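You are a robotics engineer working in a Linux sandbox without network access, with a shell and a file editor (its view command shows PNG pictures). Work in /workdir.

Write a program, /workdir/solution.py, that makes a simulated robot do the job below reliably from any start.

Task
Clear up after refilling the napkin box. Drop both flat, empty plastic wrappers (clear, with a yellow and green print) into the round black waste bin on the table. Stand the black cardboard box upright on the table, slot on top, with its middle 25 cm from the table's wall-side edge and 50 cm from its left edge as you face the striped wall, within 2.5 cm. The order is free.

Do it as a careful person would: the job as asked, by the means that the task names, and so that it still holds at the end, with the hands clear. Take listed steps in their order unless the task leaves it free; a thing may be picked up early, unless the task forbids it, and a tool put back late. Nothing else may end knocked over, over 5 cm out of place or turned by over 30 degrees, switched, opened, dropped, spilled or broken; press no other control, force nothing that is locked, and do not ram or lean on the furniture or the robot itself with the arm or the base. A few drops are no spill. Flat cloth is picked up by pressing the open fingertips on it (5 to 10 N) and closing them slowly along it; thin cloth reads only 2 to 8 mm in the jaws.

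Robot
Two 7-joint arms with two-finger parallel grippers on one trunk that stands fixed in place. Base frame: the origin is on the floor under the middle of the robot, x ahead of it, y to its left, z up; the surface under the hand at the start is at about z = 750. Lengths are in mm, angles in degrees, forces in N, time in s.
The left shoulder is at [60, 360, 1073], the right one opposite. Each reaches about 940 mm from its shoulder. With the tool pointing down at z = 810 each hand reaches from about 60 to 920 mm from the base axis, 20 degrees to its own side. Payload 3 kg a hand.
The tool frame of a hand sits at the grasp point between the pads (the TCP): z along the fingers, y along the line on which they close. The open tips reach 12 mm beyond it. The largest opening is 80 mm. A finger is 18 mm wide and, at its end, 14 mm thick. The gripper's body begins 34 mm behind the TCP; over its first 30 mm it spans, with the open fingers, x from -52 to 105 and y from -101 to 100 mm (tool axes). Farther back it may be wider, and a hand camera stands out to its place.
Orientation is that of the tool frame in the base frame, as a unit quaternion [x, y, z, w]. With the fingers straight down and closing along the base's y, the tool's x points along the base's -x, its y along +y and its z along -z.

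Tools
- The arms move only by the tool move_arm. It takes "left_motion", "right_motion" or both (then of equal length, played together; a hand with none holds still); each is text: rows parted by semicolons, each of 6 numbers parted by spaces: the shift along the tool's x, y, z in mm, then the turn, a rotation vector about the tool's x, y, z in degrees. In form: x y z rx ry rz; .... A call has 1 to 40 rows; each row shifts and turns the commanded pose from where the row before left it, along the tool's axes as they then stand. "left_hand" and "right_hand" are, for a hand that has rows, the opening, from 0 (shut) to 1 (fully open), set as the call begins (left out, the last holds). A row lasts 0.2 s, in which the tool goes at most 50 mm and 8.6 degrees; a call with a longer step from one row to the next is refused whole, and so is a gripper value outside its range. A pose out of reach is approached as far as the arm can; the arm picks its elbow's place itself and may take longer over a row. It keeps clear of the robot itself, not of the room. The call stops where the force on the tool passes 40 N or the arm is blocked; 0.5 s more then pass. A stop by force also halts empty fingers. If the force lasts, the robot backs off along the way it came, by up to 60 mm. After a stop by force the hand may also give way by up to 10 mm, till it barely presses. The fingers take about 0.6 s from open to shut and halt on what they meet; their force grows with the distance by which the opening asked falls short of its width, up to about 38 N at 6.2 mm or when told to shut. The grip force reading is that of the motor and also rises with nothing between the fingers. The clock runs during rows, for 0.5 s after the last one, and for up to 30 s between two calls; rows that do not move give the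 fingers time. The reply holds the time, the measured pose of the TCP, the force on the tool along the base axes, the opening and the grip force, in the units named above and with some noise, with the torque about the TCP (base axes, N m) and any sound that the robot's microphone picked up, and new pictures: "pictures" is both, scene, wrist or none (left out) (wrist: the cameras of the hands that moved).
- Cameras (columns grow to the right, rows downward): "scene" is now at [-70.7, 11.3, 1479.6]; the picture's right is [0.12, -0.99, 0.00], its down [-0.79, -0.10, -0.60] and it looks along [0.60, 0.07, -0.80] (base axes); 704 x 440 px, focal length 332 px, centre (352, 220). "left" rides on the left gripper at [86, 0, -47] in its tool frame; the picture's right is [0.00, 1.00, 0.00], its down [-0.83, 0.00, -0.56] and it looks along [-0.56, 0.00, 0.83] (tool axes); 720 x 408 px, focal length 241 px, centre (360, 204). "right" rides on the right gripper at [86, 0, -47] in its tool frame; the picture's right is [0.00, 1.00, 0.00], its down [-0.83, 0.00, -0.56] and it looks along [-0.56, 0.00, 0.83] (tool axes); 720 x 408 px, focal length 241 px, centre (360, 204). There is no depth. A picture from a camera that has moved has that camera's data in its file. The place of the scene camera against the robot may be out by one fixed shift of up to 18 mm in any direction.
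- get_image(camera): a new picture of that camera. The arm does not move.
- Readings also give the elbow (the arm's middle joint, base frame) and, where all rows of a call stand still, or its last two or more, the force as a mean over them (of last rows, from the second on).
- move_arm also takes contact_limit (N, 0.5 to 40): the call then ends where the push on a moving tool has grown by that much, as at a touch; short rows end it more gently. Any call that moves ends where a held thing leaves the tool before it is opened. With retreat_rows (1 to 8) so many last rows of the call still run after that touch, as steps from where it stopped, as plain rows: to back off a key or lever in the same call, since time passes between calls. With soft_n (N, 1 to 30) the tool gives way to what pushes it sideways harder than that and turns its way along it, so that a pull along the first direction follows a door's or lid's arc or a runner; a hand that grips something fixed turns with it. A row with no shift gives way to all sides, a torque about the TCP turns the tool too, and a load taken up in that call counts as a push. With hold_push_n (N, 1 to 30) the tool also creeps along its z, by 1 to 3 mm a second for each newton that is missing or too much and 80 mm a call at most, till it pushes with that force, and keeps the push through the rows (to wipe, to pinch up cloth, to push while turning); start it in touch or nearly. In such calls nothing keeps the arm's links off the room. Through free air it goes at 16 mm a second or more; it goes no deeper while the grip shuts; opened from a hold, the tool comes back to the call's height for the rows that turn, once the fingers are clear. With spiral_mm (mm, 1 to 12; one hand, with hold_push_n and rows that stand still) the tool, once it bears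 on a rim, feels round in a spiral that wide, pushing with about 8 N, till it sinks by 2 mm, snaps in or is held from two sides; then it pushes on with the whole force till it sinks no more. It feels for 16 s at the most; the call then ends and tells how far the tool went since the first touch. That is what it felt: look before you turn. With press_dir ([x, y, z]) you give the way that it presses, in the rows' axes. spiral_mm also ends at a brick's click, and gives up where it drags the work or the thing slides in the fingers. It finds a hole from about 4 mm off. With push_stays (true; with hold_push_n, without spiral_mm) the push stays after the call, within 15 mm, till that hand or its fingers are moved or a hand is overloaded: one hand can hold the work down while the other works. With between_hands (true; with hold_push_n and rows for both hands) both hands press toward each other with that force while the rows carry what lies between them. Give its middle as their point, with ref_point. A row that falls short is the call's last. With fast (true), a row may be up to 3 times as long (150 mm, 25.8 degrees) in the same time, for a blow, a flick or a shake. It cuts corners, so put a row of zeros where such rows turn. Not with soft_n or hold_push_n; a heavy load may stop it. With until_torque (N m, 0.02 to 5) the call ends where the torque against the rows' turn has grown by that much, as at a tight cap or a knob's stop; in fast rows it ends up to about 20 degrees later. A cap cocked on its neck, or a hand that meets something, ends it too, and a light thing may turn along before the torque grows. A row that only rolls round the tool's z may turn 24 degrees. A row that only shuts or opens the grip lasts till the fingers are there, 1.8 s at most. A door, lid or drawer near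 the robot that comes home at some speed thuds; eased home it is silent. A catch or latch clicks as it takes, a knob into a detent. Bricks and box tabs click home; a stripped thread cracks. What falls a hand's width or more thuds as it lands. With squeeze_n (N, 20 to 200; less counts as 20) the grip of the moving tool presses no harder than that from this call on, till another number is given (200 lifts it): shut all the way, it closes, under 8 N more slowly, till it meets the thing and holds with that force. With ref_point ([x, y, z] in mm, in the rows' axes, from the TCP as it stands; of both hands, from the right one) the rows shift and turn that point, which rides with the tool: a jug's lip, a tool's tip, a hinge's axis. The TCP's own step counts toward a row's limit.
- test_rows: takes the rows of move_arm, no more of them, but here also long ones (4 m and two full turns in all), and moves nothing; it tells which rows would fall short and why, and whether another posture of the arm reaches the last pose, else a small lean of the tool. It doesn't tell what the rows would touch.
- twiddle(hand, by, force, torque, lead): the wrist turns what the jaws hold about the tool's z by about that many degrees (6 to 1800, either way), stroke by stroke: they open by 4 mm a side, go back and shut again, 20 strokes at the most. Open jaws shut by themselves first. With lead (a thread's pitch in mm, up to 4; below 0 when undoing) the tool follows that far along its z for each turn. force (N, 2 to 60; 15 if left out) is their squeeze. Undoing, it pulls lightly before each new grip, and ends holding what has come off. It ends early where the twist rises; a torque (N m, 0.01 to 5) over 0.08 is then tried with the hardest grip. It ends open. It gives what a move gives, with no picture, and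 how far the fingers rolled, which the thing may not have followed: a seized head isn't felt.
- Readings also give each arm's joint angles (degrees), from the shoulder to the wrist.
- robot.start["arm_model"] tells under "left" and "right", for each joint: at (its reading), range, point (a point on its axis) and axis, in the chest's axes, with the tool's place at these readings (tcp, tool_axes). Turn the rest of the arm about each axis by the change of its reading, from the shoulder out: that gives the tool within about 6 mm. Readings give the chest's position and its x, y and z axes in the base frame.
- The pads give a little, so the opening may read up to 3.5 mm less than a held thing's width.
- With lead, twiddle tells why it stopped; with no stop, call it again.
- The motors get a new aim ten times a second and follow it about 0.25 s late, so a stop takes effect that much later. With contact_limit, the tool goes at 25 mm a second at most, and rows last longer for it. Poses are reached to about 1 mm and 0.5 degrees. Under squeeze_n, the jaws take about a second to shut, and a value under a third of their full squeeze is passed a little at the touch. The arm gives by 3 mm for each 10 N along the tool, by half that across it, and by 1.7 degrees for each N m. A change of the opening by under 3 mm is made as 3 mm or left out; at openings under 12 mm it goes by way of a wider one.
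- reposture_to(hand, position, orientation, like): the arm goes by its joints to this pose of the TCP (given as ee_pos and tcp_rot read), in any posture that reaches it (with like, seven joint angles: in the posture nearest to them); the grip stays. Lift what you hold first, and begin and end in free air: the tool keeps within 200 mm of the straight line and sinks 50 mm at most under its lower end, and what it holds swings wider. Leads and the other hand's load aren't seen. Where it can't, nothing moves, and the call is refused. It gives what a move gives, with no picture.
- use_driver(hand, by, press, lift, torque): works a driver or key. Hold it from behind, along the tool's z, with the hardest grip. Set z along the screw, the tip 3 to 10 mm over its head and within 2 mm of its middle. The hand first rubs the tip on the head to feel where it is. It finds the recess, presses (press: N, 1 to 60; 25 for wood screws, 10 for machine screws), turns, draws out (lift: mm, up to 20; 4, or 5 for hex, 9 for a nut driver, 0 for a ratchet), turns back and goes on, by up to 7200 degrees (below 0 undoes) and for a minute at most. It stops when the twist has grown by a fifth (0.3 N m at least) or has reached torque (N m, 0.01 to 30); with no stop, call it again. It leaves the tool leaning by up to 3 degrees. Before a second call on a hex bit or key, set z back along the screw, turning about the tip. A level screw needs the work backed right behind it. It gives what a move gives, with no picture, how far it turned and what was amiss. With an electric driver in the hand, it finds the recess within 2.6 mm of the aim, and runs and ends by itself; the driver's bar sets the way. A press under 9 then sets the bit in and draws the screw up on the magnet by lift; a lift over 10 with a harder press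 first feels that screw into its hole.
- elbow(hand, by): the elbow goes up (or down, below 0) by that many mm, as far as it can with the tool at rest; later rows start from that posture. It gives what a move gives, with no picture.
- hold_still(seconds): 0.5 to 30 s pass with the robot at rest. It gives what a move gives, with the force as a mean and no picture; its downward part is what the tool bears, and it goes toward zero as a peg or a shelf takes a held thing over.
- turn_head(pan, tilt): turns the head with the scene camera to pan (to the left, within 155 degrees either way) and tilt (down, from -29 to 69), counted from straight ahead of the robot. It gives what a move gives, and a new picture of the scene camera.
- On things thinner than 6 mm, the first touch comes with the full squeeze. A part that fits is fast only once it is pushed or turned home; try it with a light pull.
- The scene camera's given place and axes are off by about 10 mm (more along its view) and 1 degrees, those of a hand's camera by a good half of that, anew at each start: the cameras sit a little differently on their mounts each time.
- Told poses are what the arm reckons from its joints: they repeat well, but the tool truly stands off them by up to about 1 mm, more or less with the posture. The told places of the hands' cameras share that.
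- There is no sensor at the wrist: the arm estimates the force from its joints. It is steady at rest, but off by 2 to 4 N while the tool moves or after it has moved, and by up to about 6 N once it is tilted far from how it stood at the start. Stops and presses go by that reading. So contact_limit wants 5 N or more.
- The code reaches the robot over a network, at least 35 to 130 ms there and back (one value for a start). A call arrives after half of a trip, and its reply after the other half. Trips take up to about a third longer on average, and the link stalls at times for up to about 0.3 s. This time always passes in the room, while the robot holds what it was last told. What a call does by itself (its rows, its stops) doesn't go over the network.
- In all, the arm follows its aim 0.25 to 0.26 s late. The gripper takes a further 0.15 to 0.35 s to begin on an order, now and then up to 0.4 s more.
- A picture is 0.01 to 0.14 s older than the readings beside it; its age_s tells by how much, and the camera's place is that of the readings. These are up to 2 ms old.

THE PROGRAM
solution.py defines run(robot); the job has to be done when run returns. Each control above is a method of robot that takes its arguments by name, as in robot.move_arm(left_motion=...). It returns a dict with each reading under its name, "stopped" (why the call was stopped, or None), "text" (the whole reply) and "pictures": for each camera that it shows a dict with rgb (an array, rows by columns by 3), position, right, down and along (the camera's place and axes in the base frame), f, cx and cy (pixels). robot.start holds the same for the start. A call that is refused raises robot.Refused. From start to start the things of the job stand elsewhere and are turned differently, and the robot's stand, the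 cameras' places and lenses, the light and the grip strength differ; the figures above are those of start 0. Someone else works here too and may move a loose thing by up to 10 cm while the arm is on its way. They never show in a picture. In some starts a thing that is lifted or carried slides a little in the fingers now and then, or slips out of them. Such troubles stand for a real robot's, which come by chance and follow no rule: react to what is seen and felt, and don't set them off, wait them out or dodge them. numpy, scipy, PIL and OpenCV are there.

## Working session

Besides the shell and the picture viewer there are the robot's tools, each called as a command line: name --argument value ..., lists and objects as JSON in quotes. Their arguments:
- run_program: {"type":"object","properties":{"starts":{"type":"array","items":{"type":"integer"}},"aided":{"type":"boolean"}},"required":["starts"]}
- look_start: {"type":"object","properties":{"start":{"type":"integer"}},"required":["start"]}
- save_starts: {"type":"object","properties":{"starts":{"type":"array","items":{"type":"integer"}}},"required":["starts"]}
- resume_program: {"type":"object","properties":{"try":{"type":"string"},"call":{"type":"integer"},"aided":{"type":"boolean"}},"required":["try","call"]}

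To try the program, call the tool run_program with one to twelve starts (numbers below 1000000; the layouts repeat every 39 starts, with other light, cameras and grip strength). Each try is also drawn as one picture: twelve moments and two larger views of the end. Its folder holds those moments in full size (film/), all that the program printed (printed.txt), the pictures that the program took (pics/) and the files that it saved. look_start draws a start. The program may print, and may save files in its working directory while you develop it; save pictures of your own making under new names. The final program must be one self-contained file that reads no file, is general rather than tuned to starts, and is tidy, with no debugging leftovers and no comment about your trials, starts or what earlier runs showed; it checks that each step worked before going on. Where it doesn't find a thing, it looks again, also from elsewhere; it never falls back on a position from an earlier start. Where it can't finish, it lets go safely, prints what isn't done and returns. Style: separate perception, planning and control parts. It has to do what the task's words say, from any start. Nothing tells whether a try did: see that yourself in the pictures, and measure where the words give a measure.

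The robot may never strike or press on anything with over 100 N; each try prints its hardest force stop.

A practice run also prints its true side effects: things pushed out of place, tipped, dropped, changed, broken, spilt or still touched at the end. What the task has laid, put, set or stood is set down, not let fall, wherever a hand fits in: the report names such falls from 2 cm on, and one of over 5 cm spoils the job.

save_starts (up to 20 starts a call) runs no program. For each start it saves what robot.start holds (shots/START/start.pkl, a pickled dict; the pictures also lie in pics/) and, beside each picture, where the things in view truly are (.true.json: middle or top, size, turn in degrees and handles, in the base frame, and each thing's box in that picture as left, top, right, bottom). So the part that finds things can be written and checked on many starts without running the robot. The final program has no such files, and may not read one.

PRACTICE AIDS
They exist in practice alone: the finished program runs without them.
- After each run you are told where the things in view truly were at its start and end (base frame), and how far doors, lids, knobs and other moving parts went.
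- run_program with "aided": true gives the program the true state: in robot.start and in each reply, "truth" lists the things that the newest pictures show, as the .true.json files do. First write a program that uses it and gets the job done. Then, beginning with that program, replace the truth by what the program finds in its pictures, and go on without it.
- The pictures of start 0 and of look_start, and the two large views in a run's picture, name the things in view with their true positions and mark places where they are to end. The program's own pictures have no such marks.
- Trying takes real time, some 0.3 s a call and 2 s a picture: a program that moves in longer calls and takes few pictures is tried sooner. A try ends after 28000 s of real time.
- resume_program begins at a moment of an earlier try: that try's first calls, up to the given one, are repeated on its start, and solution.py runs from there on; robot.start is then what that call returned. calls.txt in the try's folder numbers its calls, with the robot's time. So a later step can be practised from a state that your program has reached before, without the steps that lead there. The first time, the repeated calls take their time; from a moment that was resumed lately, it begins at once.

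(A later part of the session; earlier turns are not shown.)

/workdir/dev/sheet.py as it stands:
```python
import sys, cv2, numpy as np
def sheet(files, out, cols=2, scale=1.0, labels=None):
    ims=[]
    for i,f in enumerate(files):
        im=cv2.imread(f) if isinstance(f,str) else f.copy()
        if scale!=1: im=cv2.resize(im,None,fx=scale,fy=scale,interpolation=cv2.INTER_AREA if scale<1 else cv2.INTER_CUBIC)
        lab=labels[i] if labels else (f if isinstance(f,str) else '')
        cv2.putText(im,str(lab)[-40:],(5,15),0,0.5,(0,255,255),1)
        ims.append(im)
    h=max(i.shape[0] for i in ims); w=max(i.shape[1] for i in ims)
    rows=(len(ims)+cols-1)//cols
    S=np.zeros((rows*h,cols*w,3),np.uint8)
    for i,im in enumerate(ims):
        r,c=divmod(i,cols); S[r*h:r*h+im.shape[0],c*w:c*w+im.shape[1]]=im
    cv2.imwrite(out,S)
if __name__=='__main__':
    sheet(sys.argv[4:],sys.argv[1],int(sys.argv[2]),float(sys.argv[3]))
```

View /workdir/view/a.png

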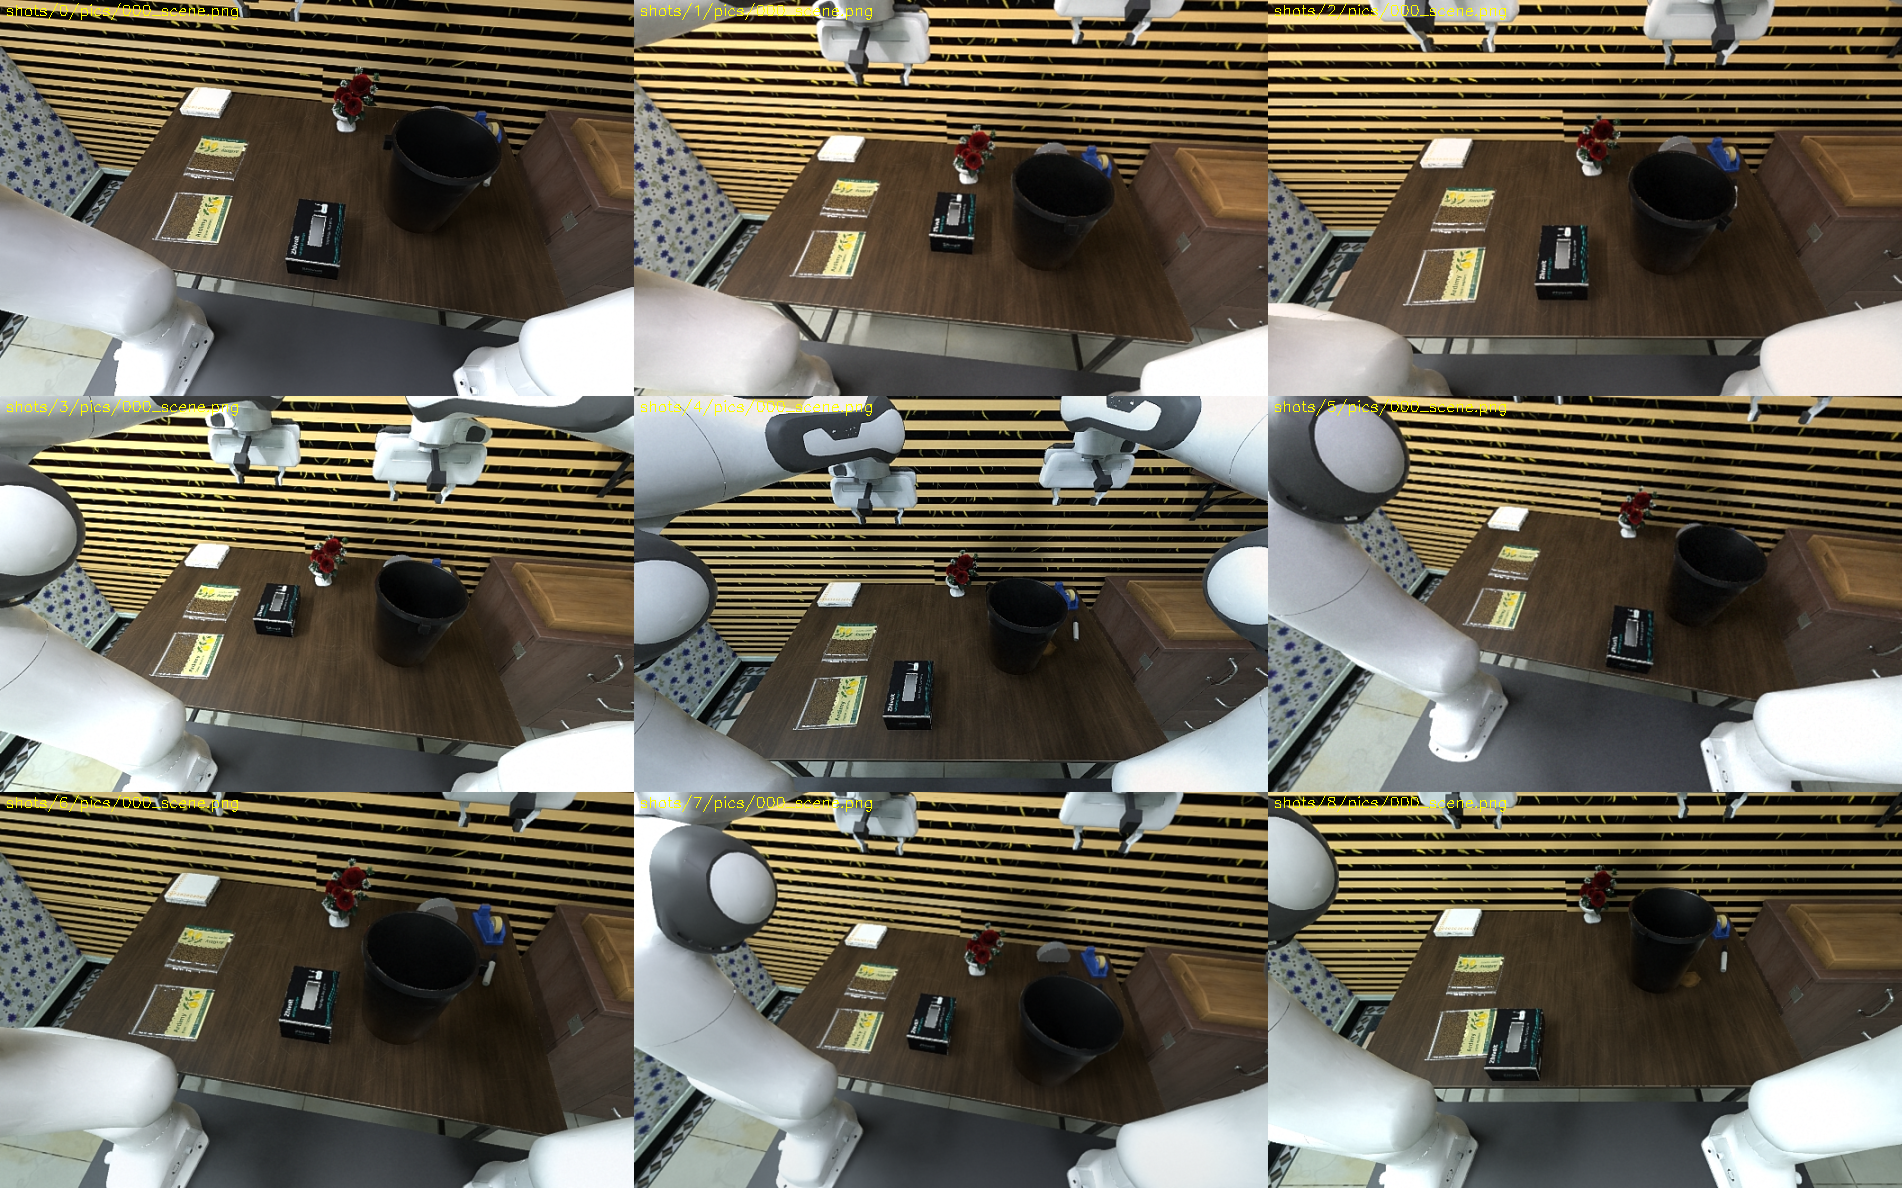

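View /workdir/view/b.png

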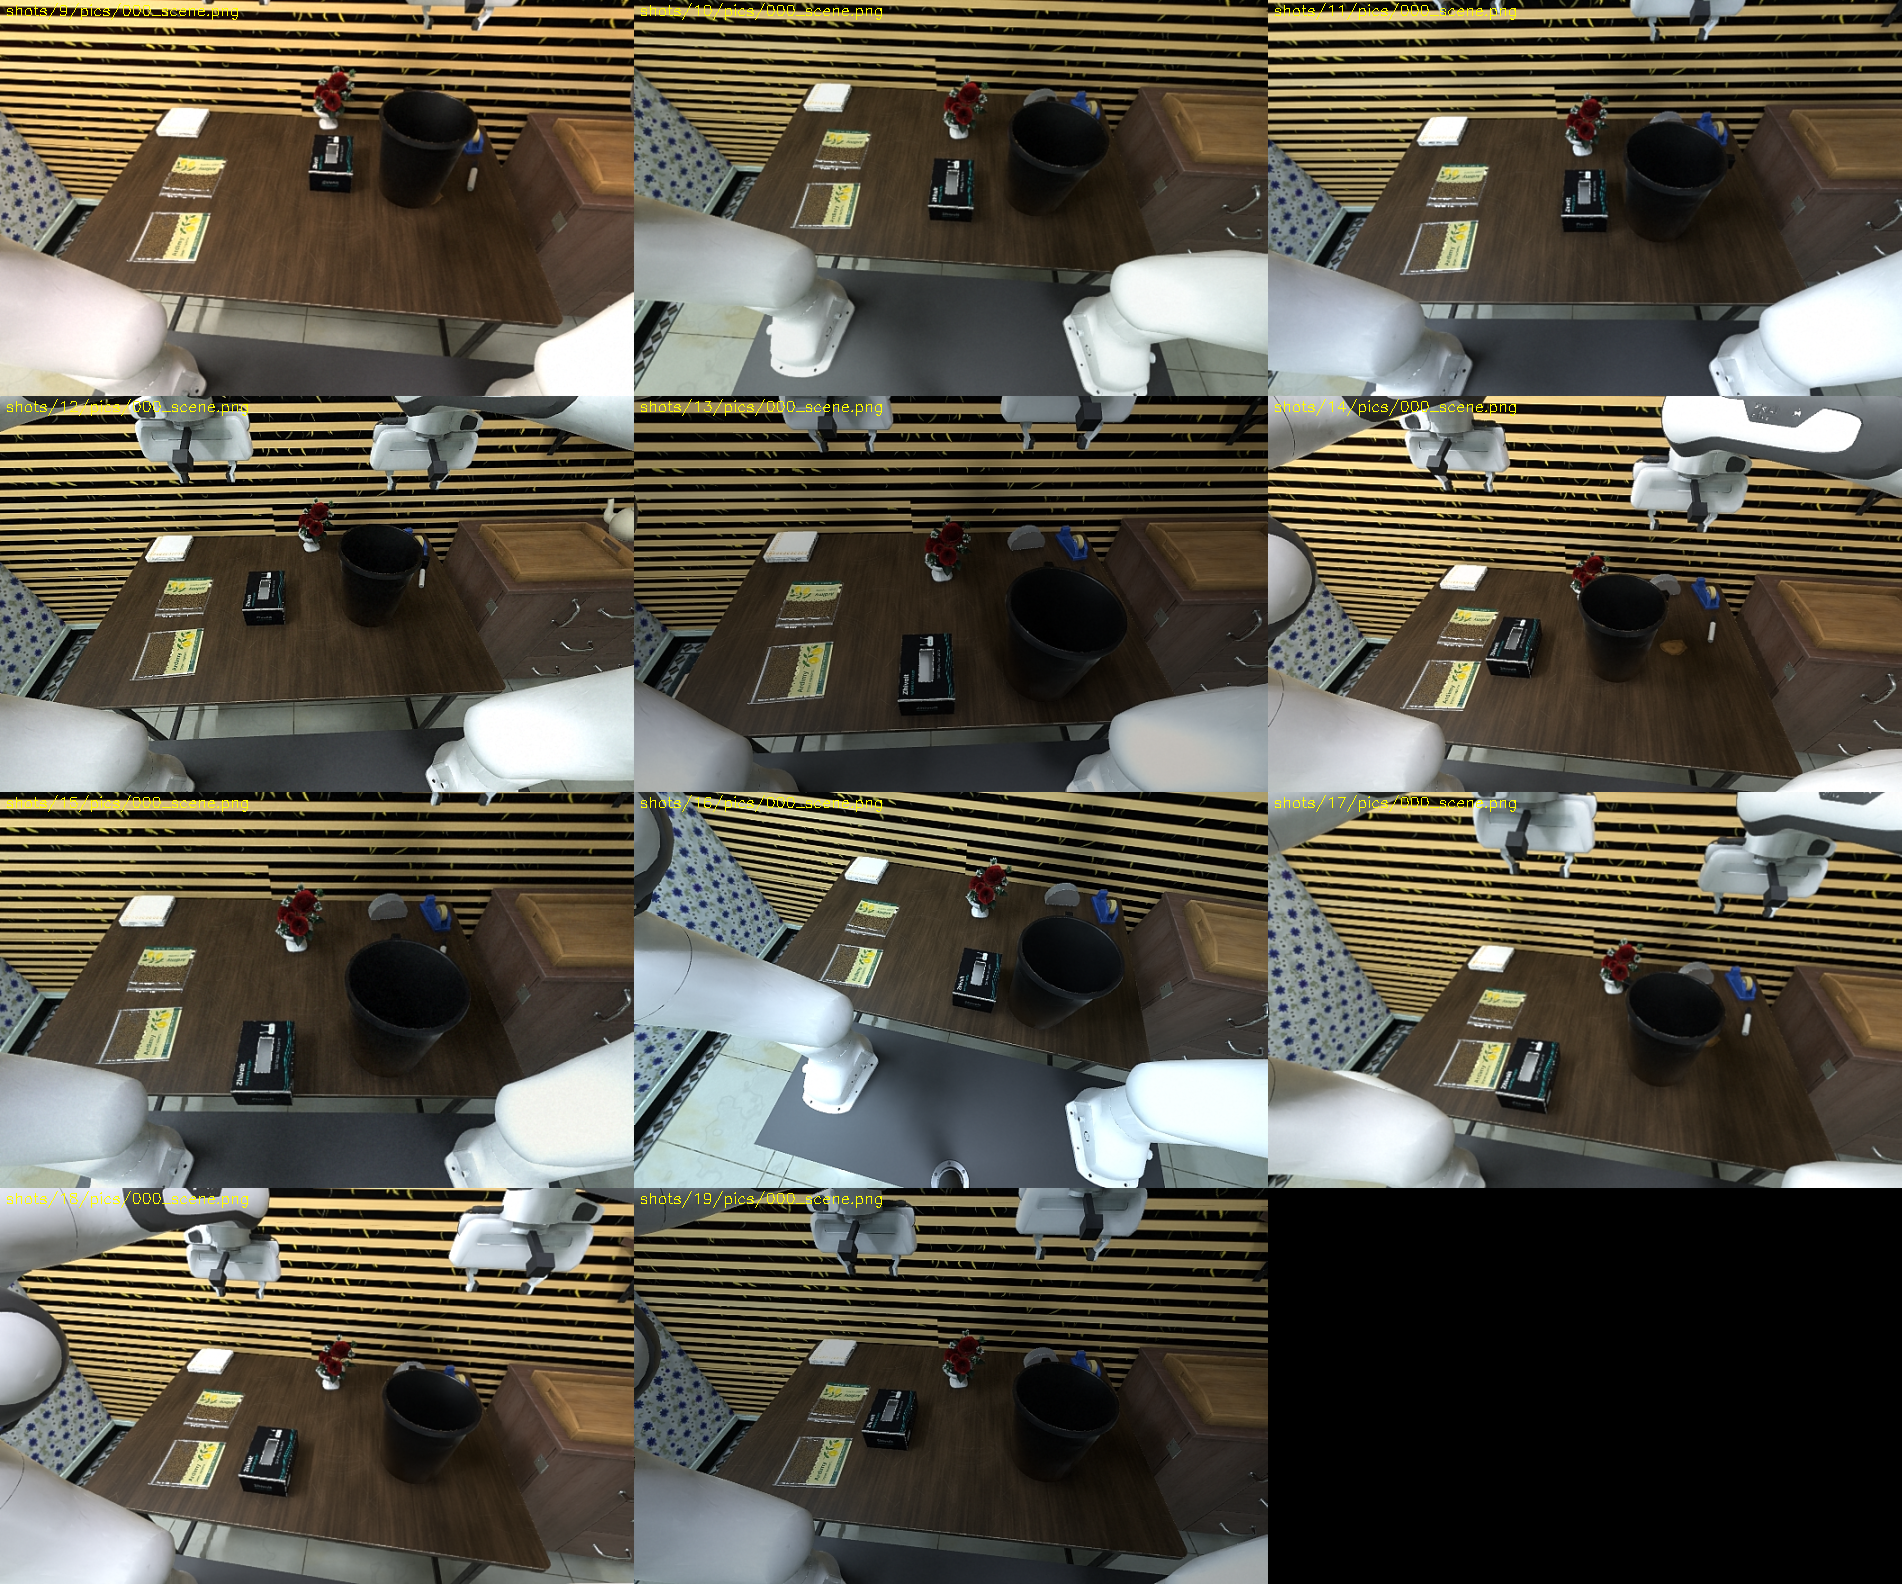

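save_starts --starts '[20,21,22,23,24,25,26,27,28,29,30,31,32,33,34,35,36,37,38]'

```text
shots/20: start.pkl, pics/000_scene.true.json, pics/000_right.true.json, pics/000_left.true.json
shots/21: start.pkl, pics/000_scene.true.json, pics/000_right.true.json, pics/000_left.true.json
shots/22: start.pkl, pics/000_scene.true.json, pics/000_right.true.json, pics/000_left.true.json
shots/23: start.pkl, pics/000_scene.true.json, pics/000_right.true.json, pics/000_left.true.json
shots/24: start.pkl, pics/000_scene.true.json, pics/000_right.true.json, pics/000_left.true.json
shots/25: start.pkl, pics/000_scene.true.json, pics/000_right.true.json, pics/000_left.true.json
shots/26: start.pkl, pics/000_scene.true.json, pics/000_right.true.json, pics/000_left.true.json
shots/27: start.pkl, pics/000_scene.true.json, pics/000_right.true.json, pics/000_left.true.json
shots/28: start.pkl, pics/000_scene.true.json, pics/000_right.true.json, pics/000_left.true.json
shots/29: start.pkl, pics/000_scene.true.json, pics/000_right.true.json, pics/000_left.true.json
shots/30: start.pkl, pics/000_scene.true.json, pics/000_right.true.json, pics/000_left.true.json
shots/31: start.pkl, pics/000_scene.true.json, pics/000_right.true.json, pics/000_left.true.json
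shots/32: start.pkl, pics/000_scene.true.json, pics/000_right.true.json, pics/000_left.true.json
shots/33: start.pkl, pics/000_scene.true.json, pics/000_right.true.json, pics/000_left.true.json
shots/34: start.pkl, pics/000_scene.true.json, pics/000_right.true.json, pics/000_left.true.json
shots/35: start.pkl, pics/000_scene.true.json, pics/000_right.true.json, pics/000_left.true.json
shots/36: start.pkl, pics/000_scene.true.json, pics/000_right.true.json, pics/000_left.true.json
shots/37: start.pkl, pics/000_scene.true.json, pics/000_right.true.json, pics/000_left.true.json
shots/38: start.pkl, pics/000_scene.true.json, pics/000_right.true.json, pics/000_left.true.json
```

```bash
cd /workdir; python3 - <<'E'
import json,pickle,cv2,sys
sys.path.insert(0,'dev')
from sheet import sheet
for s in range(39):
    t={x['name']:x for x in json.load(open(f'shots/{s}/pics/000_scene.true.json'))['things']}
    tb=t['table']['top']
    o=lambda n:(t[n]['centre'][0]-tb[0],t[n]['centre'][1]-tb[1]) if n in t else None
    print(s,tb[:2],t['table']['yaw'],'box',t['slotted cardboard box']['centre'][:2],t['slotted cardboard box']['yaw'],t['slotted cardboard box']['tilt'],'bin',t['waste bin']['centre'][:2],'rel w',o('36-napkin pack wrapper'),o('spare 12-napkin pack wrapper'),'rose',o('artificial rose bunch'), [k for k in t if k not in ('table','waste bin','slotted cardboard box','36-napkin pack wrapper','spare 12-napkin pack wrapper','artificial rose bunch')])
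ims=[]
for s,c in [(3,'left'),(12,'left'),(9,'right'),(19,'left'),(2,'scene'),(15,'scene')]:
    t={x['name']:x for x in json.load(open(f'shots/{s}/pics/000_{c}.true.json'))['things']}
    b=t['slotted cardboard box']['box']; cx,cy=(b[0]+b[2])//2,(b[1]+b[3])//2
    im=cv2.copyMakeBorder(cv2.imread(f'shots/{s}/pics/000_{c}.png'),80,80,80,80,0)
    ims.append(im[cy:cy+160,cx:cx+160])
sheet(ims,'view/a.png',3,3.5)
E
```

```text
0 [700.0, 70.0] -90.0 box [325.0, 66.0] 0.0 0 bin [491.0, -196.0] rel w (-109.0, 370.0) (-339.0, 359.0) rose None []
1 [750.0, 71.0] -90.0 box [540.0, 58.0] 0.0 0 bin [496.0, -213.0] rel w (-109.0, 369.0) (-339.0, 358.0) rose None []
2 [700.0, 20.0] -90.0 box [382.0, 59.0] 0.0 0 bin [446.0, -225.0] rel w (-109.0, 370.0) (-339.0, 359.0) rose None []
3 [700.0, 121.0] -90.0 box [560.0, 219.0] 0.0 0 bin [479.0, -210.0] rel w (-109.0, 369.0) (-339.0, 358.0) rose (56.0, -65.0) ['tuck tab']
4 [700.0, 20.0] -90.0 box [367.0, 127.0] 0.0 0 bin [552.0, -215.0] rel w (-109.0, 370.0) (-339.0, 359.0) rose None []
5 [700.0, 71.0] -90.0 box [308.0, -58.0] 0.0 0 bin [508.0, -261.0] rel w (-109.0, 369.0) (-339.0, 358.0) rose None []
6 [700.0, 120.0] -90.0 box [427.0, 107.0] 0.0 0 bin [454.0, -130.0] rel w (-109.0, 370.0) (-339.0, 359.0) rose None []
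7 [700.0, 70.0] -90.0 box [413.0, 146.0] 0.0 0 bin [370.0, -220.0] rel w (-109.0, 370.0) (-339.0, 359.0) rose None []
8 [700.0, 20.0] -90.0 box [306.0, 197.0] 0.0 0 bin [595.0, -230.0] rel w (-109.0, 370.0) (-339.0, 359.0) rose None []
9 [750.0, 120.0] -90.0 box [709.0, 49.0] 0.0 0 bin [667.0, -192.0] rel w (-109.0, 370.0) (-339.0, 359.0) rose None []
10 [700.0, 70.0] -90.0 box [420.0, 35.0] 0.0 0 bin [461.0, -224.0] rel w (-109.0, 370.0) (-339.0, 359.0) rose None []
11 [700.0, 70.0] -90.0 box [501.0, 15.0] 0.0 0 bin [464.0, -210.0] rel w (-109.0, 370.0) (-339.0, 359.0) rose (52.0, -65.0) []
12 [750.0, 70.0] -90.0 box [598.0, 141.0] 0.0 0 bin [568.0, -223.0] rel w (-109.0, 370.0) (-339.0, 359.0) rose None []
13 [700.0, 20.0] -90.0 box [323.0, 24.0] 0.0 0 bin [351.0, -270.0] rel w (-109.0, 370.0) (-339.0, 359.0) rose (-1.0, -65.0) []
14 [700.0, 121.0] -90.0 box [497.0, 282.0] 0.0 0 bin [509.0, -54.0] rel w (-109.0, 369.0) (-339.0, 358.0) rose None []
15 [700.0, 121.0] -90.0 box [266.0, 126.0] 0.0 0 bin [343.0, -170.0] rel w (-109.0, 369.0) (-339.0, 358.0) rose None []
16 [700.0, 120.0] -90.0 box [377.0, 32.0] 0.0 0 bin [364.0, -170.0] rel w (-109.0, 370.0) (-339.0, 359.0) rose None []
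17 [700.0, 71.0] -90.0 box [334.0, 232.0] 0.0 0 bin [465.0, -123.0] rel w (-109.0, 369.0) (-339.0, 358.0) rose None []
18 [750.0, 120.0] -90.0 box [433.0, 216.0] 0.0 0 bin [531.0, -203.0] rel w (-109.0, 370.0) (-339.0, 359.0) rose None []
19 [700.0, 120.0] -90.0 box [515.0, 274.0] 0.0 0 bin [457.0, -197.0] rel w (-109.0, 370.0) (-339.0, 359.0) rose (27.0, -65.0) ['tuck tab']
20 [750.0, 121.0] -90.0 box [413.0, 275.0] 0.0 0 bin [529.0, -175.0] rel w (-109.0, 369.0) (-339.0, 358.0) rose None []
21 [700.0, 120.0] -90.0 box [333.0, 171.0] 0.0 0 bin [499.0, -203.0] rel w (-109.0, 370.0) (-339.0, 359.0) rose None []
22 [700.0, 121.0] -90.0 box [321.0, 243.0] 0.0 0 bin [482.0, -168.0] rel w (-109.0, 369.0) (-339.0, 358.0) rose None []
23 [700.0, 70.0] -90.0 box [500.0, 219.0] 0.0 0 bin [462.0, -122.0] rel w (-109.0, 370.0) (-339.0, 359.0) rose (54.0, -65.0) []
24 [700.0, 70.0] -90.0 box [393.0, 127.0] 0.0 0 bin [454.0, -166.0] rel w (-109.0, 370.0) (-339.0, 359.0) rose None []
25 [750.0, 121.0] -90.0 box [590.0, 228.0] 0.0 0 bin [531.0, -49.0] rel w (-109.0, 369.0) (-339.0, 358.0) rose None []
26 [700.0, 21.0] -90.0 box [547.0, 119.0] 0.0 0 bin [487.0, -238.0] rel w (-109.0, 369.0) (-339.0, 358.0) rose None []
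27 [700.0, 120.0] -90.0 box [380.0, 70.0] 0.0 0 bin [447.0, -214.0] rel w (-109.0, 370.0) (-339.0, 359.0) rose None []
28 [700.0, 70.0] -90.0 box [414.0, 62.0] 0.0 0 bin [371.0, -220.0] rel w (-109.0, 370.0) (-339.0, 359.0) rose None []
29 [700.0, 70.0] -90.0 box [409.0, 222.0] 0.0 0 bin [512.0, -236.0] rel w (-109.0, 370.0) (-339.0, 359.0) rose (7.0, -65.0) []
30 [700.0, 70.0] -90.0 box [427.0, 41.0] 0.0 0 bin [496.0, -223.0] rel w (-109.0, 370.0) (-339.0, 359.0) rose (69.0, -65.0) []
31 [700.0, 70.0] -90.0 box [415.0, 127.0] 0.0 0 bin [488.0, -205.0] rel w (-109.0, 370.0) (-339.0, 359.0) rose None []
32 [700.0, 121.0] -90.0 box [376.0, 77.0] 0.0 0 bin [469.0, -194.0] rel w (-109.0, 369.0) (-339.0, 358.0) rose None []
33 [700.0, 21.0] -90.0 box [438.0, -4.0] 0.0 0 bin [501.0, -295.0] rel w (-109.0, 369.0) (-339.0, 358.0) rose None []
34 [750.0, 70.0] -90.0 box [385.0, 223.0] 0.0 0 bin [607.0, -191.0] rel w (-109.0, 370.0) (-339.0, 359.0) rose None []
35 [700.0, 70.0] -90.0 box [493.0, 229.0] 0.0 0 bin [452.0, -93.0] rel w (-109.0, 370.0) (-339.0, 359.0) rose None []
36 [700.0, 70.0] -90.0 box [476.0, 102.0] 0.0 0 bin [563.0, -226.0] rel w (-109.0, 370.0) (-339.0, 359.0) rose None []
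37 [700.0, 21.0] -90.0 box [348.0, 139.0] 0.0 0 bin [499.0, -183.0] rel w (-109.0, 369.0) (-339.0, 358.0) rose None []
38 [750.0, 120.0] -90.0 box [398.0, 160.0] 0.0 0 bin [542.0, -133.0] rel w (-109.0, 370.0) (-339.0, 359.0) rose None []
```

View /workdir/view/a.png

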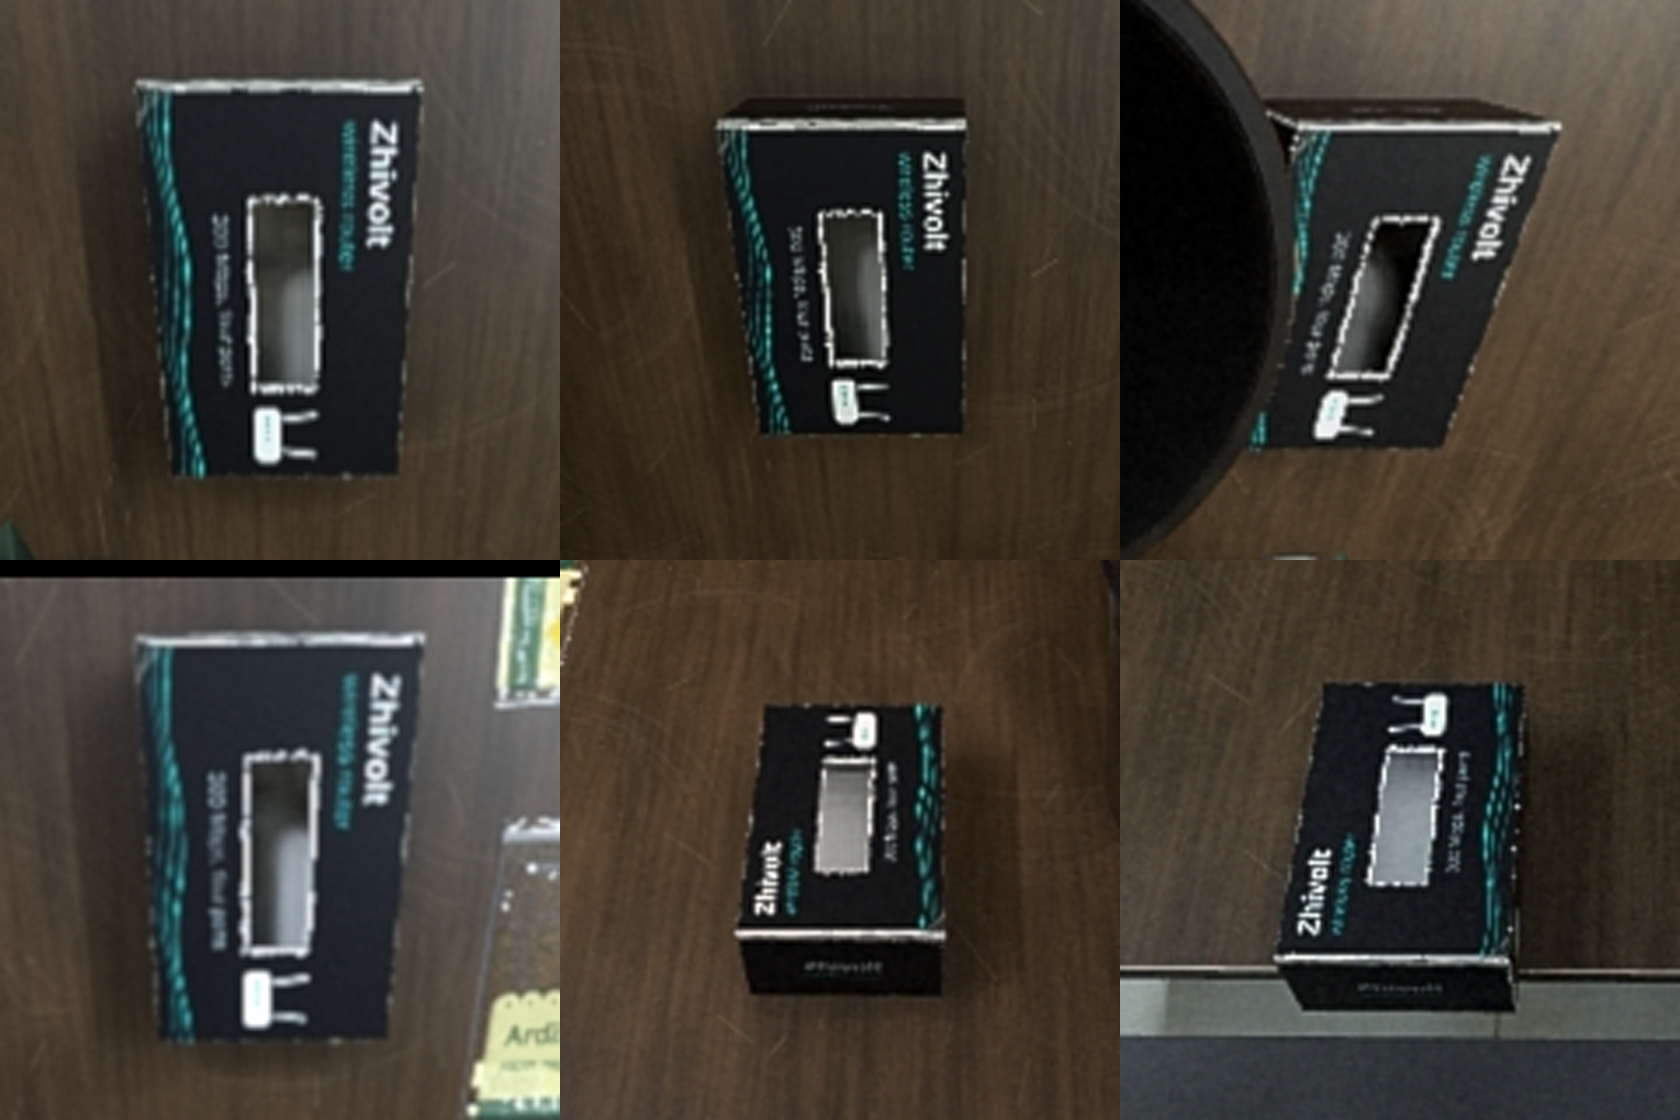

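```bash
cd /workdir; cat > dev/ortho.py <<'E'
import numpy as np, cv2, pickle, json
def project(c,P):
    d=np.asarray(P,float)-c['position']
    z=d@c['along']
    return np.stack([c['cx']+c['f']*(d@c['right'])/z, c['cy']+c['f']*(d@c['down'])/z],-1),z
def ortho(c,z,x0,x1,y0,y1,res):
    xs=np.arange(x1,x0,-res); ys=np.arange(y1,y0,-res)
    P=np.stack(np.broadcast_arrays(xs[:,None],ys[None,:],z),-1).astype(float)
    uv,d=project(c,P); uv[d<1]=-99
    uv=(uv-0.5).astype(np.float32)
    return cv2.remap(c['rgb'],uv[...,0],uv[...,1],cv2.INTER_CUBIC)
def grid(im,x0,x1,y0,y1,res,step=100):
    im=im.copy()
    for x in range(int(np.ceil(x0/step))*step,int(x1),step):
        r=int((x1-x)/res); cv2.line(im,(0,r),(im.shape[1],r),(0,160,255),1); cv2.putText(im,str(x),(2,r-2),0,0.4,(255,255,0),1)
    for y in range(int(np.ceil(y0/step))*step,int(y1),step):
        r=int((y1-y)/res); cv2.line(im,(r,0),(r,im.shape[0]),(0,160,255),1); cv2.putText(im,str(y),(r+2,im.shape[0]-4),0,0.4,(255,255,0),1)
    return im
def start(s): return pickle.load(open(f'/workdir/shots/{s}/start.pkl','rb'))
def truth(s): return {x['name']:x for x in json.load(open(f'/workdir/shots/{s}/pics/000_scene.true.json'))['things']}
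def loadpic(path):
    c=json.load(open(path[:-4]+'.json'))
    for k in('position','right','down','along'): c[k]=np.array(c[k],float)
    c['rgb']=cv2.imread(path)[...,::-1].copy()
    return c
E
python3 - <<'E'
import sys; sys.path.insert(0,'dev')
from ortho import *; from sheet import sheet
ims=[]
for s,c in [(0,'scene'),(0,'left'),(7,'scene'),(7,'left')]:
    p=start(s)['pictures'][c]
    a=(100,1100,-700,850,1.8)
    ims.append(grid(ortho(p,750,*a),*a)[...,::-1].copy())
sheet(ims,'view/a.png',2)
E
```

```text
(no output)
```

View /workdir/view/a.png

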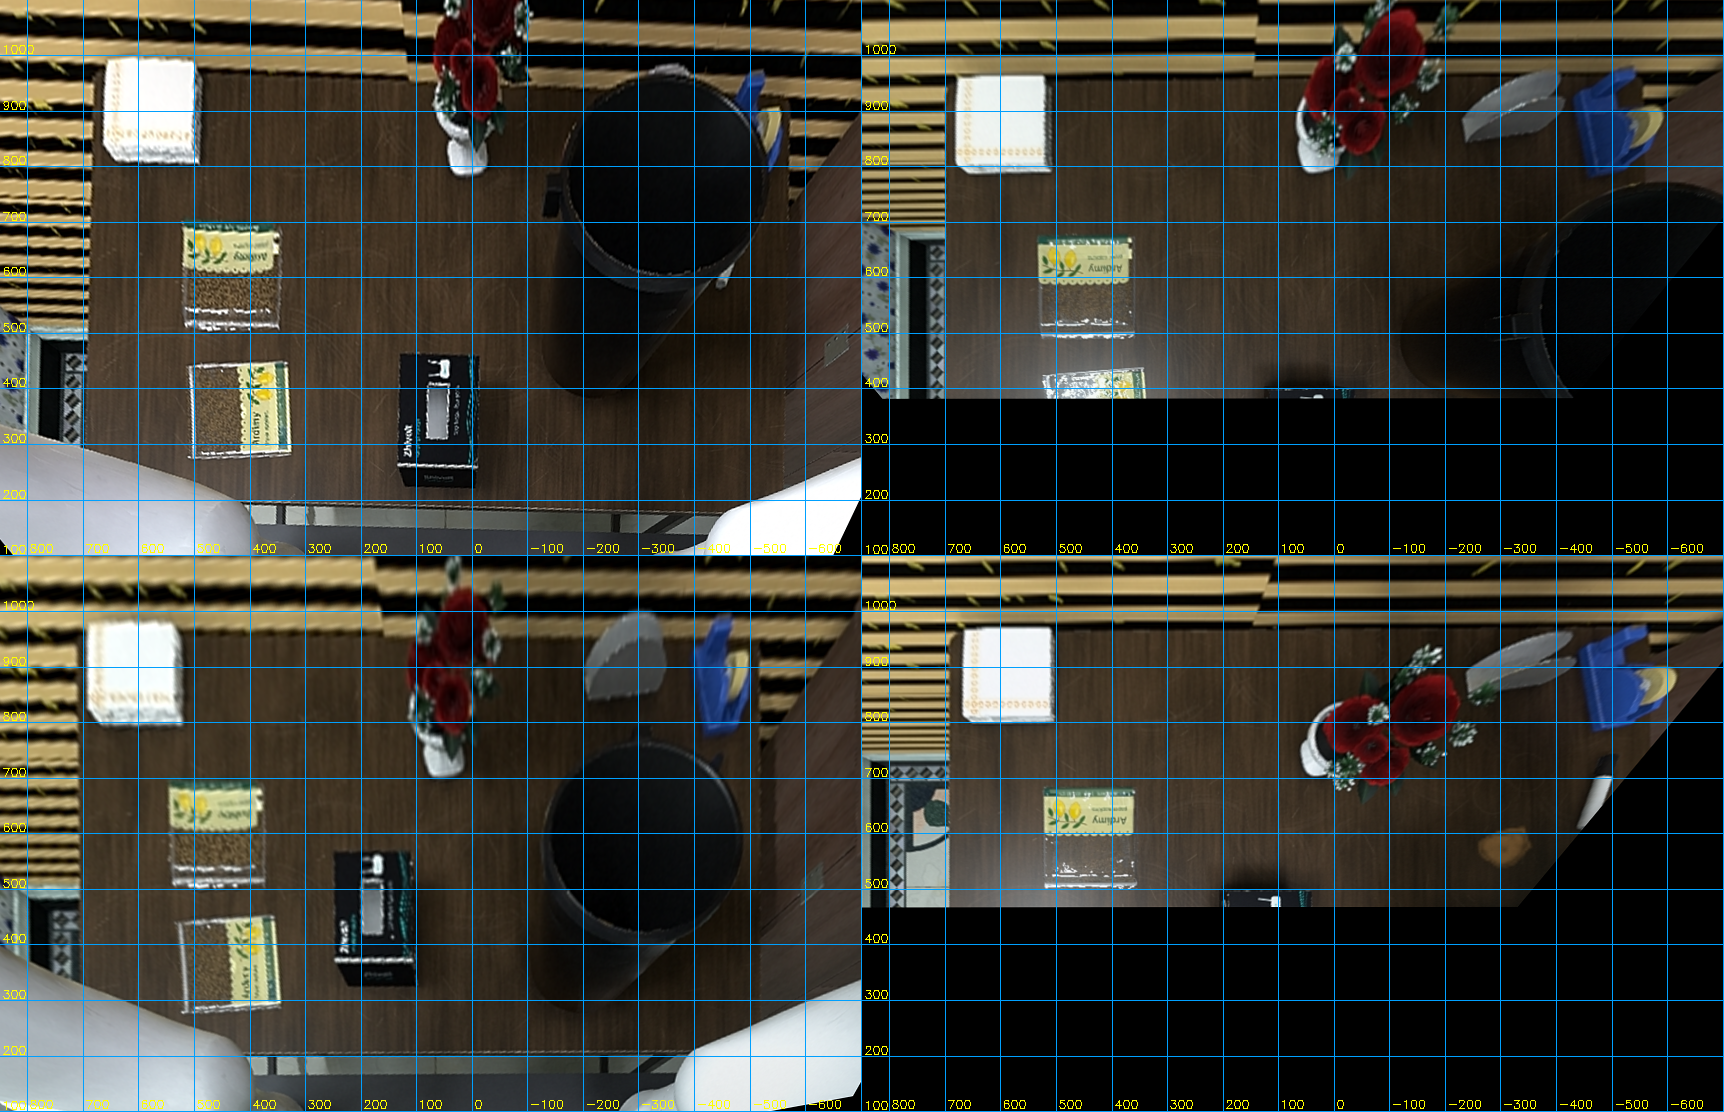

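```bash
cd /workdir; cat > dev/base.py <<'E'
import numpy as np, time
from scipy.spatial.transform import Rotation as Rot

def down(yaw=0.0, tilt=0.0, toward=0.0):
    """Tool pointing down; yaw about z; tilt leans the fingers toward the heading 'toward'."""
    R=Rot.from_euler('z',yaw,degrees=True)*Rot.from_quat([0,1,0,0])
    ax=np.array([np.sin(np.radians(toward)),-np.cos(np.radians(toward)),0])
    return Rot.from_rotvec(ax*np.radians(tilt))*R

class Bot:
    def __init__(s,robot):
        s.r=robot; s.last=robot.start; s.truth={}
        s.note(robot.start)
    def note(s,rep):
        if 'left_ee_pos' in rep: s.last=rep
        for t in rep.get('truth',[]) or []:
            s.truth[t['name']]=t
        return rep
    def pose(s,h): return np.array(s.last[h+'_ee_pos'],float),Rot.from_quat(s.last[h+'_tcp_rot'])
    def rows(s,h,way,step=45,turn=8):
        p,R=s.pose(h); out=[]
        for q,Q in way:
            q=np.array(q,float); Q=R if Q is None else Q
            rv=(R.inv()*Q).as_rotvec()
            n=max(1,int(np.ceil(max(np.linalg.norm(q-p)/step,np.degrees(np.linalg.norm(rv))/turn))))
            d=(q-p)/n
            for i in range(n):
                out.append(np.r_[R.inv().apply(d),np.degrees(rv/n)]); R=R*Rot.from_rotvec(rv/n)
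            p=q
        return out
    def play(s,h,rows,hand=None,tag='',**kw):
        kw[h+'_motion']=txt(rows)
        if hand is not None: kw[h+'_hand']=hand
        rep=s.note(s.r.move_arm(**kw))
        print(tag,'t',rep['t'],h,rep[h+'_ee_pos'],'F',rep[h+'_ft_force'],'gap',rep[h+'_finger_gap'],'g',rep[h+'_grasp_force'],'stop',rep['stopped'],'q',rep[h+'_joint angles'], {k:v for k,v in rep.items() if 'sound' in k})
        return rep
    def go(s,h,way,hand=None,step=45,turn=8,**kw):
        return s.play(h,s.rows(h,way,step,turn),hand,**kw)
def txt(rows): return '; '.join(' '.join('%.3f'%v for v in r) for r in rows)
Z=np.zeros(6)
E
cat dev/base.py > solution.py; cat >> solution.py <<'E'

def run(robot):
    b=Bot(robot); T=b.truth
    print(list(T))
    b.go('right',[((450,-600,1300),down())],tag='park')
    for name in ['spare 12-napkin pack wrapper','36-napkin pack wrapper']:
        c=np.array(T[name]['centre'])
        b.go('left',[((c[0],c[1],1150),down()),((c[0],c[1],950),down())],hand=1,pictures='both',tag='above')
        c=np.array(T[name]['centre'])
        b.go('left',[((c[0],c[1],800),down())],tag='near',pictures='wrist')
        rep=b.go('left',[((c[0],c[1],750),down())],step=5,contact_limit=5,tag='touch')
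        print(rep['text'])
        rep=b.play('left',[Z]*3,hold_push_n=7,tag='press')
        rep=b.play('left',[Z]*8,hand=0,hold_push_n=7,squeeze_n=30,tag='pinch',pictures='wrist')
        print(rep['text'])
        b.go('left',[((c[0],c[1],900),down())],step=20,tag='lift',pictures='both')
        print(T[name])
        n=np.array(T['waste bin']['centre'])
        rows=b.rows('left',[((c[0],c[1],1200),down()),((n[0],n[1],1200),down())])
        tr=robot.test_rows(left_motion=txt(rows)); print(tr)
        b.play('left',rows,tag='over',pictures='both')
        print(T[name])
        b.go('left',[((n[0],n[1],1040),down())],step=20,tag='lower',pictures='both')
        print(T[name])
        rep=b.play('left',[Z]*5,hand=1,tag='drop',pictures='both')
        print(rep['text']); print(T[name])
        b.go('left',[((n[0],n[1],1200),down())],tag='up',pictures='both')
        print(T[name])
    c=np.array(T['slotted cardboard box']['centre'])
    b.go('left',[((c[0]+30,c[1],1150),down()),((c[0]+30,c[1],1000),down())],pictures='both',tag='above box')
    c=np.array(T['slotted cardboard box']['centre'])
    b.go('left',[((c[0],c[1]+40,880),down())],pictures='both',tag='near box',hand=0.85)
    b.go('left',[((c[0],c[1]+40,815),down())],pictures='both',tag='in box',contact_limit=5,step=5)
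    b.play('left',[Z]*6,hand=0,squeeze_n=20,tag='grip',pictures='both')
    b.go('left',[((c[0],c[1]+40,835),down())],pictures='both',tag='lift box',step=5)
    print(T['slotted cardboard box'])
    g=np.array(T['table']['top'])+[20,130,0]
    b.go('left',[((g[0],g[1]+40,835),down())],pictures='both',tag='carry box',step=20)
    print(T['slotted cardboard box'])
    b.go('left',[((g[0],g[1]+40,810),down())],pictures='both',tag='set box',contact_limit=5,step=3)
    b.play('left',[Z]*4,hand=0.85,tag='open')
    b.go('left',[((g[0],g[1]+40,1000),down())],pictures='both',tag='up',step=20)
    print(T['slotted cardboard box'])
E
```

```text
(no output)
```

run_program --starts '[0]' --aided true

```text
start 0: the program ran to its end; ended at 79 s after 32 calls; force stops 3, the hardest at 68 N; side effects: none; picture: runs/003_start0/film.png
truly, at the start (base frame, mm): spare 12-napkin pack wrapper middle [361.0, 429.0, 753.0]; waste bin middle [491.0, -196.0, 883.0], turned 4.0 degrees; 36-napkin pack wrapper middle [591.0, 440.0, 759.0]; slotted cardboard box middle [325.0, 66.0, 791.0], turned 0.0 degrees; table top [700.0, 70.0, 750.0], turned -90.0 degrees
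truly, at the end (base frame, mm): waste bin middle [491.0, -196.0, 883.0], turned 4.0 degrees; 36-napkin pack wrapper middle [593.0, 437.0, 759.0]; slotted cardboard box middle [721.0, 189.0, 791.0], turned 1.0 degrees; table top [700.0, 70.0, 750.0], turned -90.0 degrees; tuck tab middle [639.0, 188.0, 829.0], turned to 3.1 degrees (shut 0.0, open 80.0); box end flap middle [630.0, 188.0, 792.0], turned to -0.0 degrees (shut 0.0, open 90.0); artificial rose bunch middle [809.0, 5.0, 879.0], turned -90.0 degrees; flower pot middle [831.0, 28.0, 790.0], turned -78.0 degrees; paper napkin middle [881.0, 583.0, 769.0], its own corners [[805.0, 509.0, 768.0], [955.0, 507.0, 768.0], [956.0, 657.0, 768.0], [806.0, 659.0, 769.0]], 100% lying open; paper napkin middle [880.0, 583.0, 768.0], its own corners [[805.0, 508.0, 768.0], [955.0, 508.0, 768.0], [955.0, 658.0, 768.0], [805.0, 658.0, 768.0]], 100% lying open; paper napkin middle [880.0, 583.0, 768.0], its own corners [[805.0, 508.0, 767.0], [955.0, 508.0, 767.0], [955.0, 658.0, 767.0], [805.0, 658.0, 767.0]], 100% lying open; paper napkin middle [880.0, 583.0, 767.0], its own corners [[805.0, 508.0, 767.0], [955.0, 508.0, 767.0], [955.0, 658.0, 767.0], [805.0, 658.0, 767.0]], 100% lying open; paper napkin middle [880.0, 583.0, 767.0], its own corners [[805.0, 508.0, 766.0], [955.0, 507.0, 766.0], [956.0, 657.0, 766.0], [806.0, 658.0, 767.0]], 100% lying open; paper napkin middle [880.0, 582.0, 766.0], its own corners [[805.0, 508.0, 765.0], [955.0, 507.0, 765.0], [955.0, 657.0, 765.0], [805.0, 658.0, 765.0]], 100% lying open; paper napkin middle [880.0, 582.0, 765.0], its own corners [[805.0, 508.0, 765.0], [955.0, 507.0, 765.0], [955.0, 657.0, 765.0], [805.0, 658.0, 765.0]], 100% lying open; paper napkin middle [880.0,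 582.0, 765.0], its own corners [[805.0, 508.0, 764.0], [955.0, 507.0, 764.0], [955.0, 657.0, 764.0], [805.0, 658.0, 764.0]], 100% lying open
truly, parts that move: box end flap turns from 0 (shut) to 90 (open) degrees: 0 at the start, 0 to 0 on the way, -0 at the end; tuck tab turns from 0 (shut) to 80 (open) degrees: 3.1 at the start, 3.1 to 3.1 on the way, 3.1 at the end
: [290.0, -60.0]
chest position: [-0.1, 0.1, 1072.8]
chest axes: [[1.0, 0.0, 0.0], [0.0, 1.0, 0.0], [0.0, 0.0, 1.0]]
head pan, tilt: [6.9, 53.1]
stops so far: 3, the hardest at 68 N
{'name': '36-napkin pack wrapper', 'centre': [593.0, 437.0, 759.0], 'corners': [[678.0, 356.0, 762.0], [680.0, 516.0, 760.0], [511.0, 517.0, 759.0], [509.0, 363.0, 775.0]], 'top_z': 782.0}
up t 53.0 left [490.9, -195.3, 1199.8] F [1.5, -0.4, -0.9] gap 80.1 g 0.1 stop None q [38.1, 33.8, 24.3, 53.6, -13.0, 94.9, 57.5] {}
{'name': '36-napkin pack wrapper', 'centre': [593.0, 437.0, 759.0], 'corners': [[678.0, 356.0, 762.0], [680.0, 516.0, 760.0], [511.0, 517.0, 759.0], [509.0, 363.0, 775.0]], 'top_z': 782.0}
above box t 55.9 left [356.4, 66.5, 999.8] F [1.5, -0.7, -0.8] gap 80.1 g 0.0 stop None q [23.4, -18.1, 21.4, 148.3, 8.6, 49.0, 37.9] {}
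near box t 57.1 left [324.3, 105.3, 880.1] F [1.2, 0.4, 1.0] gap 67.5 g 0.0 stop None q [22.4, -8.4, 23.3, 162.1, 7.5, 25.9, 38.9] {}
in box t 60.5 left [325.1, 106.7, 814.3] F [0.7, 0.4, 1.7] gap 67.3 g 0.0 stop None q [20.6, 6.6, 20.4, 161.4, -10.9, 12.6, 51.4] {}
grip t 64.3 left [325.3, 107.0, 814.0] F [0.8, -0.3, 0.5] gap 28.2 g 19.7 stop None q [20.7, 6.6, 20.2, 161.3, -11.2, 12.8, 51.5] {}
lift box t 65.9 left [324.9, 105.5, 835.3] F [1.1, -1.1, -0.5] gap 28.2 g 19.7 stop None q [19.4, 1.5, 23.9, 162.2, -1.9, 16.1, 45.3] {}
{'name': 'slotted cardboard box', 'centre': [325.0, 53.0, 819.0], 'size': [178.0, 128.0, 82.0], 'yaw': 1.0, 'tilt': 6, 'foot_top_z': [771.0, 867.0]}
carry box t 71.6 left [718.9, 240.9, 834.0] F [0.6, -0.8, -0.1] gap 28.4 g 20.3 stop None q [1.4, 39.2, 10.0, 98.4, -9.5, 43.5, 16.2] {}
{'name': 'slotted cardboard box', 'centre': [719.0, 189.0, 817.0], 'size': [178.0, 128.0, 82.0], 'yaw': 1.0, 'tilt': 6, 'foot_top_z': [770.0, 865.0]}
set box t 74.2 left [720.3, 239.4, 814.3] F [1.1, -1.1, 1.0] gap 28.4 g 20.2 stop stopped in row 9 (left hand): the force on the tool changed by as much as was asked; the commanded pose now lies on the row's line, as far along as the tool got q [1.6, 41.5, 9.7, 98.0, -9.5, 41.3, 16.2] {}
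open t 76.1 left [720.3, 239.5, 814.3] F [1.4, -1.3, 0.1] gap 68.3 g 0.1 stop None q [1.6, 41.5, 9.7, 98.0, -9.5, 41.3, 16.2] {}
up t 78.6 left [719.4, 240.2, 999.8] F [1.1, -0.1, -0.5] gap 68.3 g 0.1 stop None q [0.3, 25.3, 11.7, 94.8, -5.6, 60.5, 13.8] {}
{'name': 'slotted cardboard box', 'centre': [721.0, 189.0, 791.0], 'size': [178.0, 128.0, 82.0], 'yaw': 1.0, 'tilt': 0, 'foot_top_z': [750.0, 832.0]}
```

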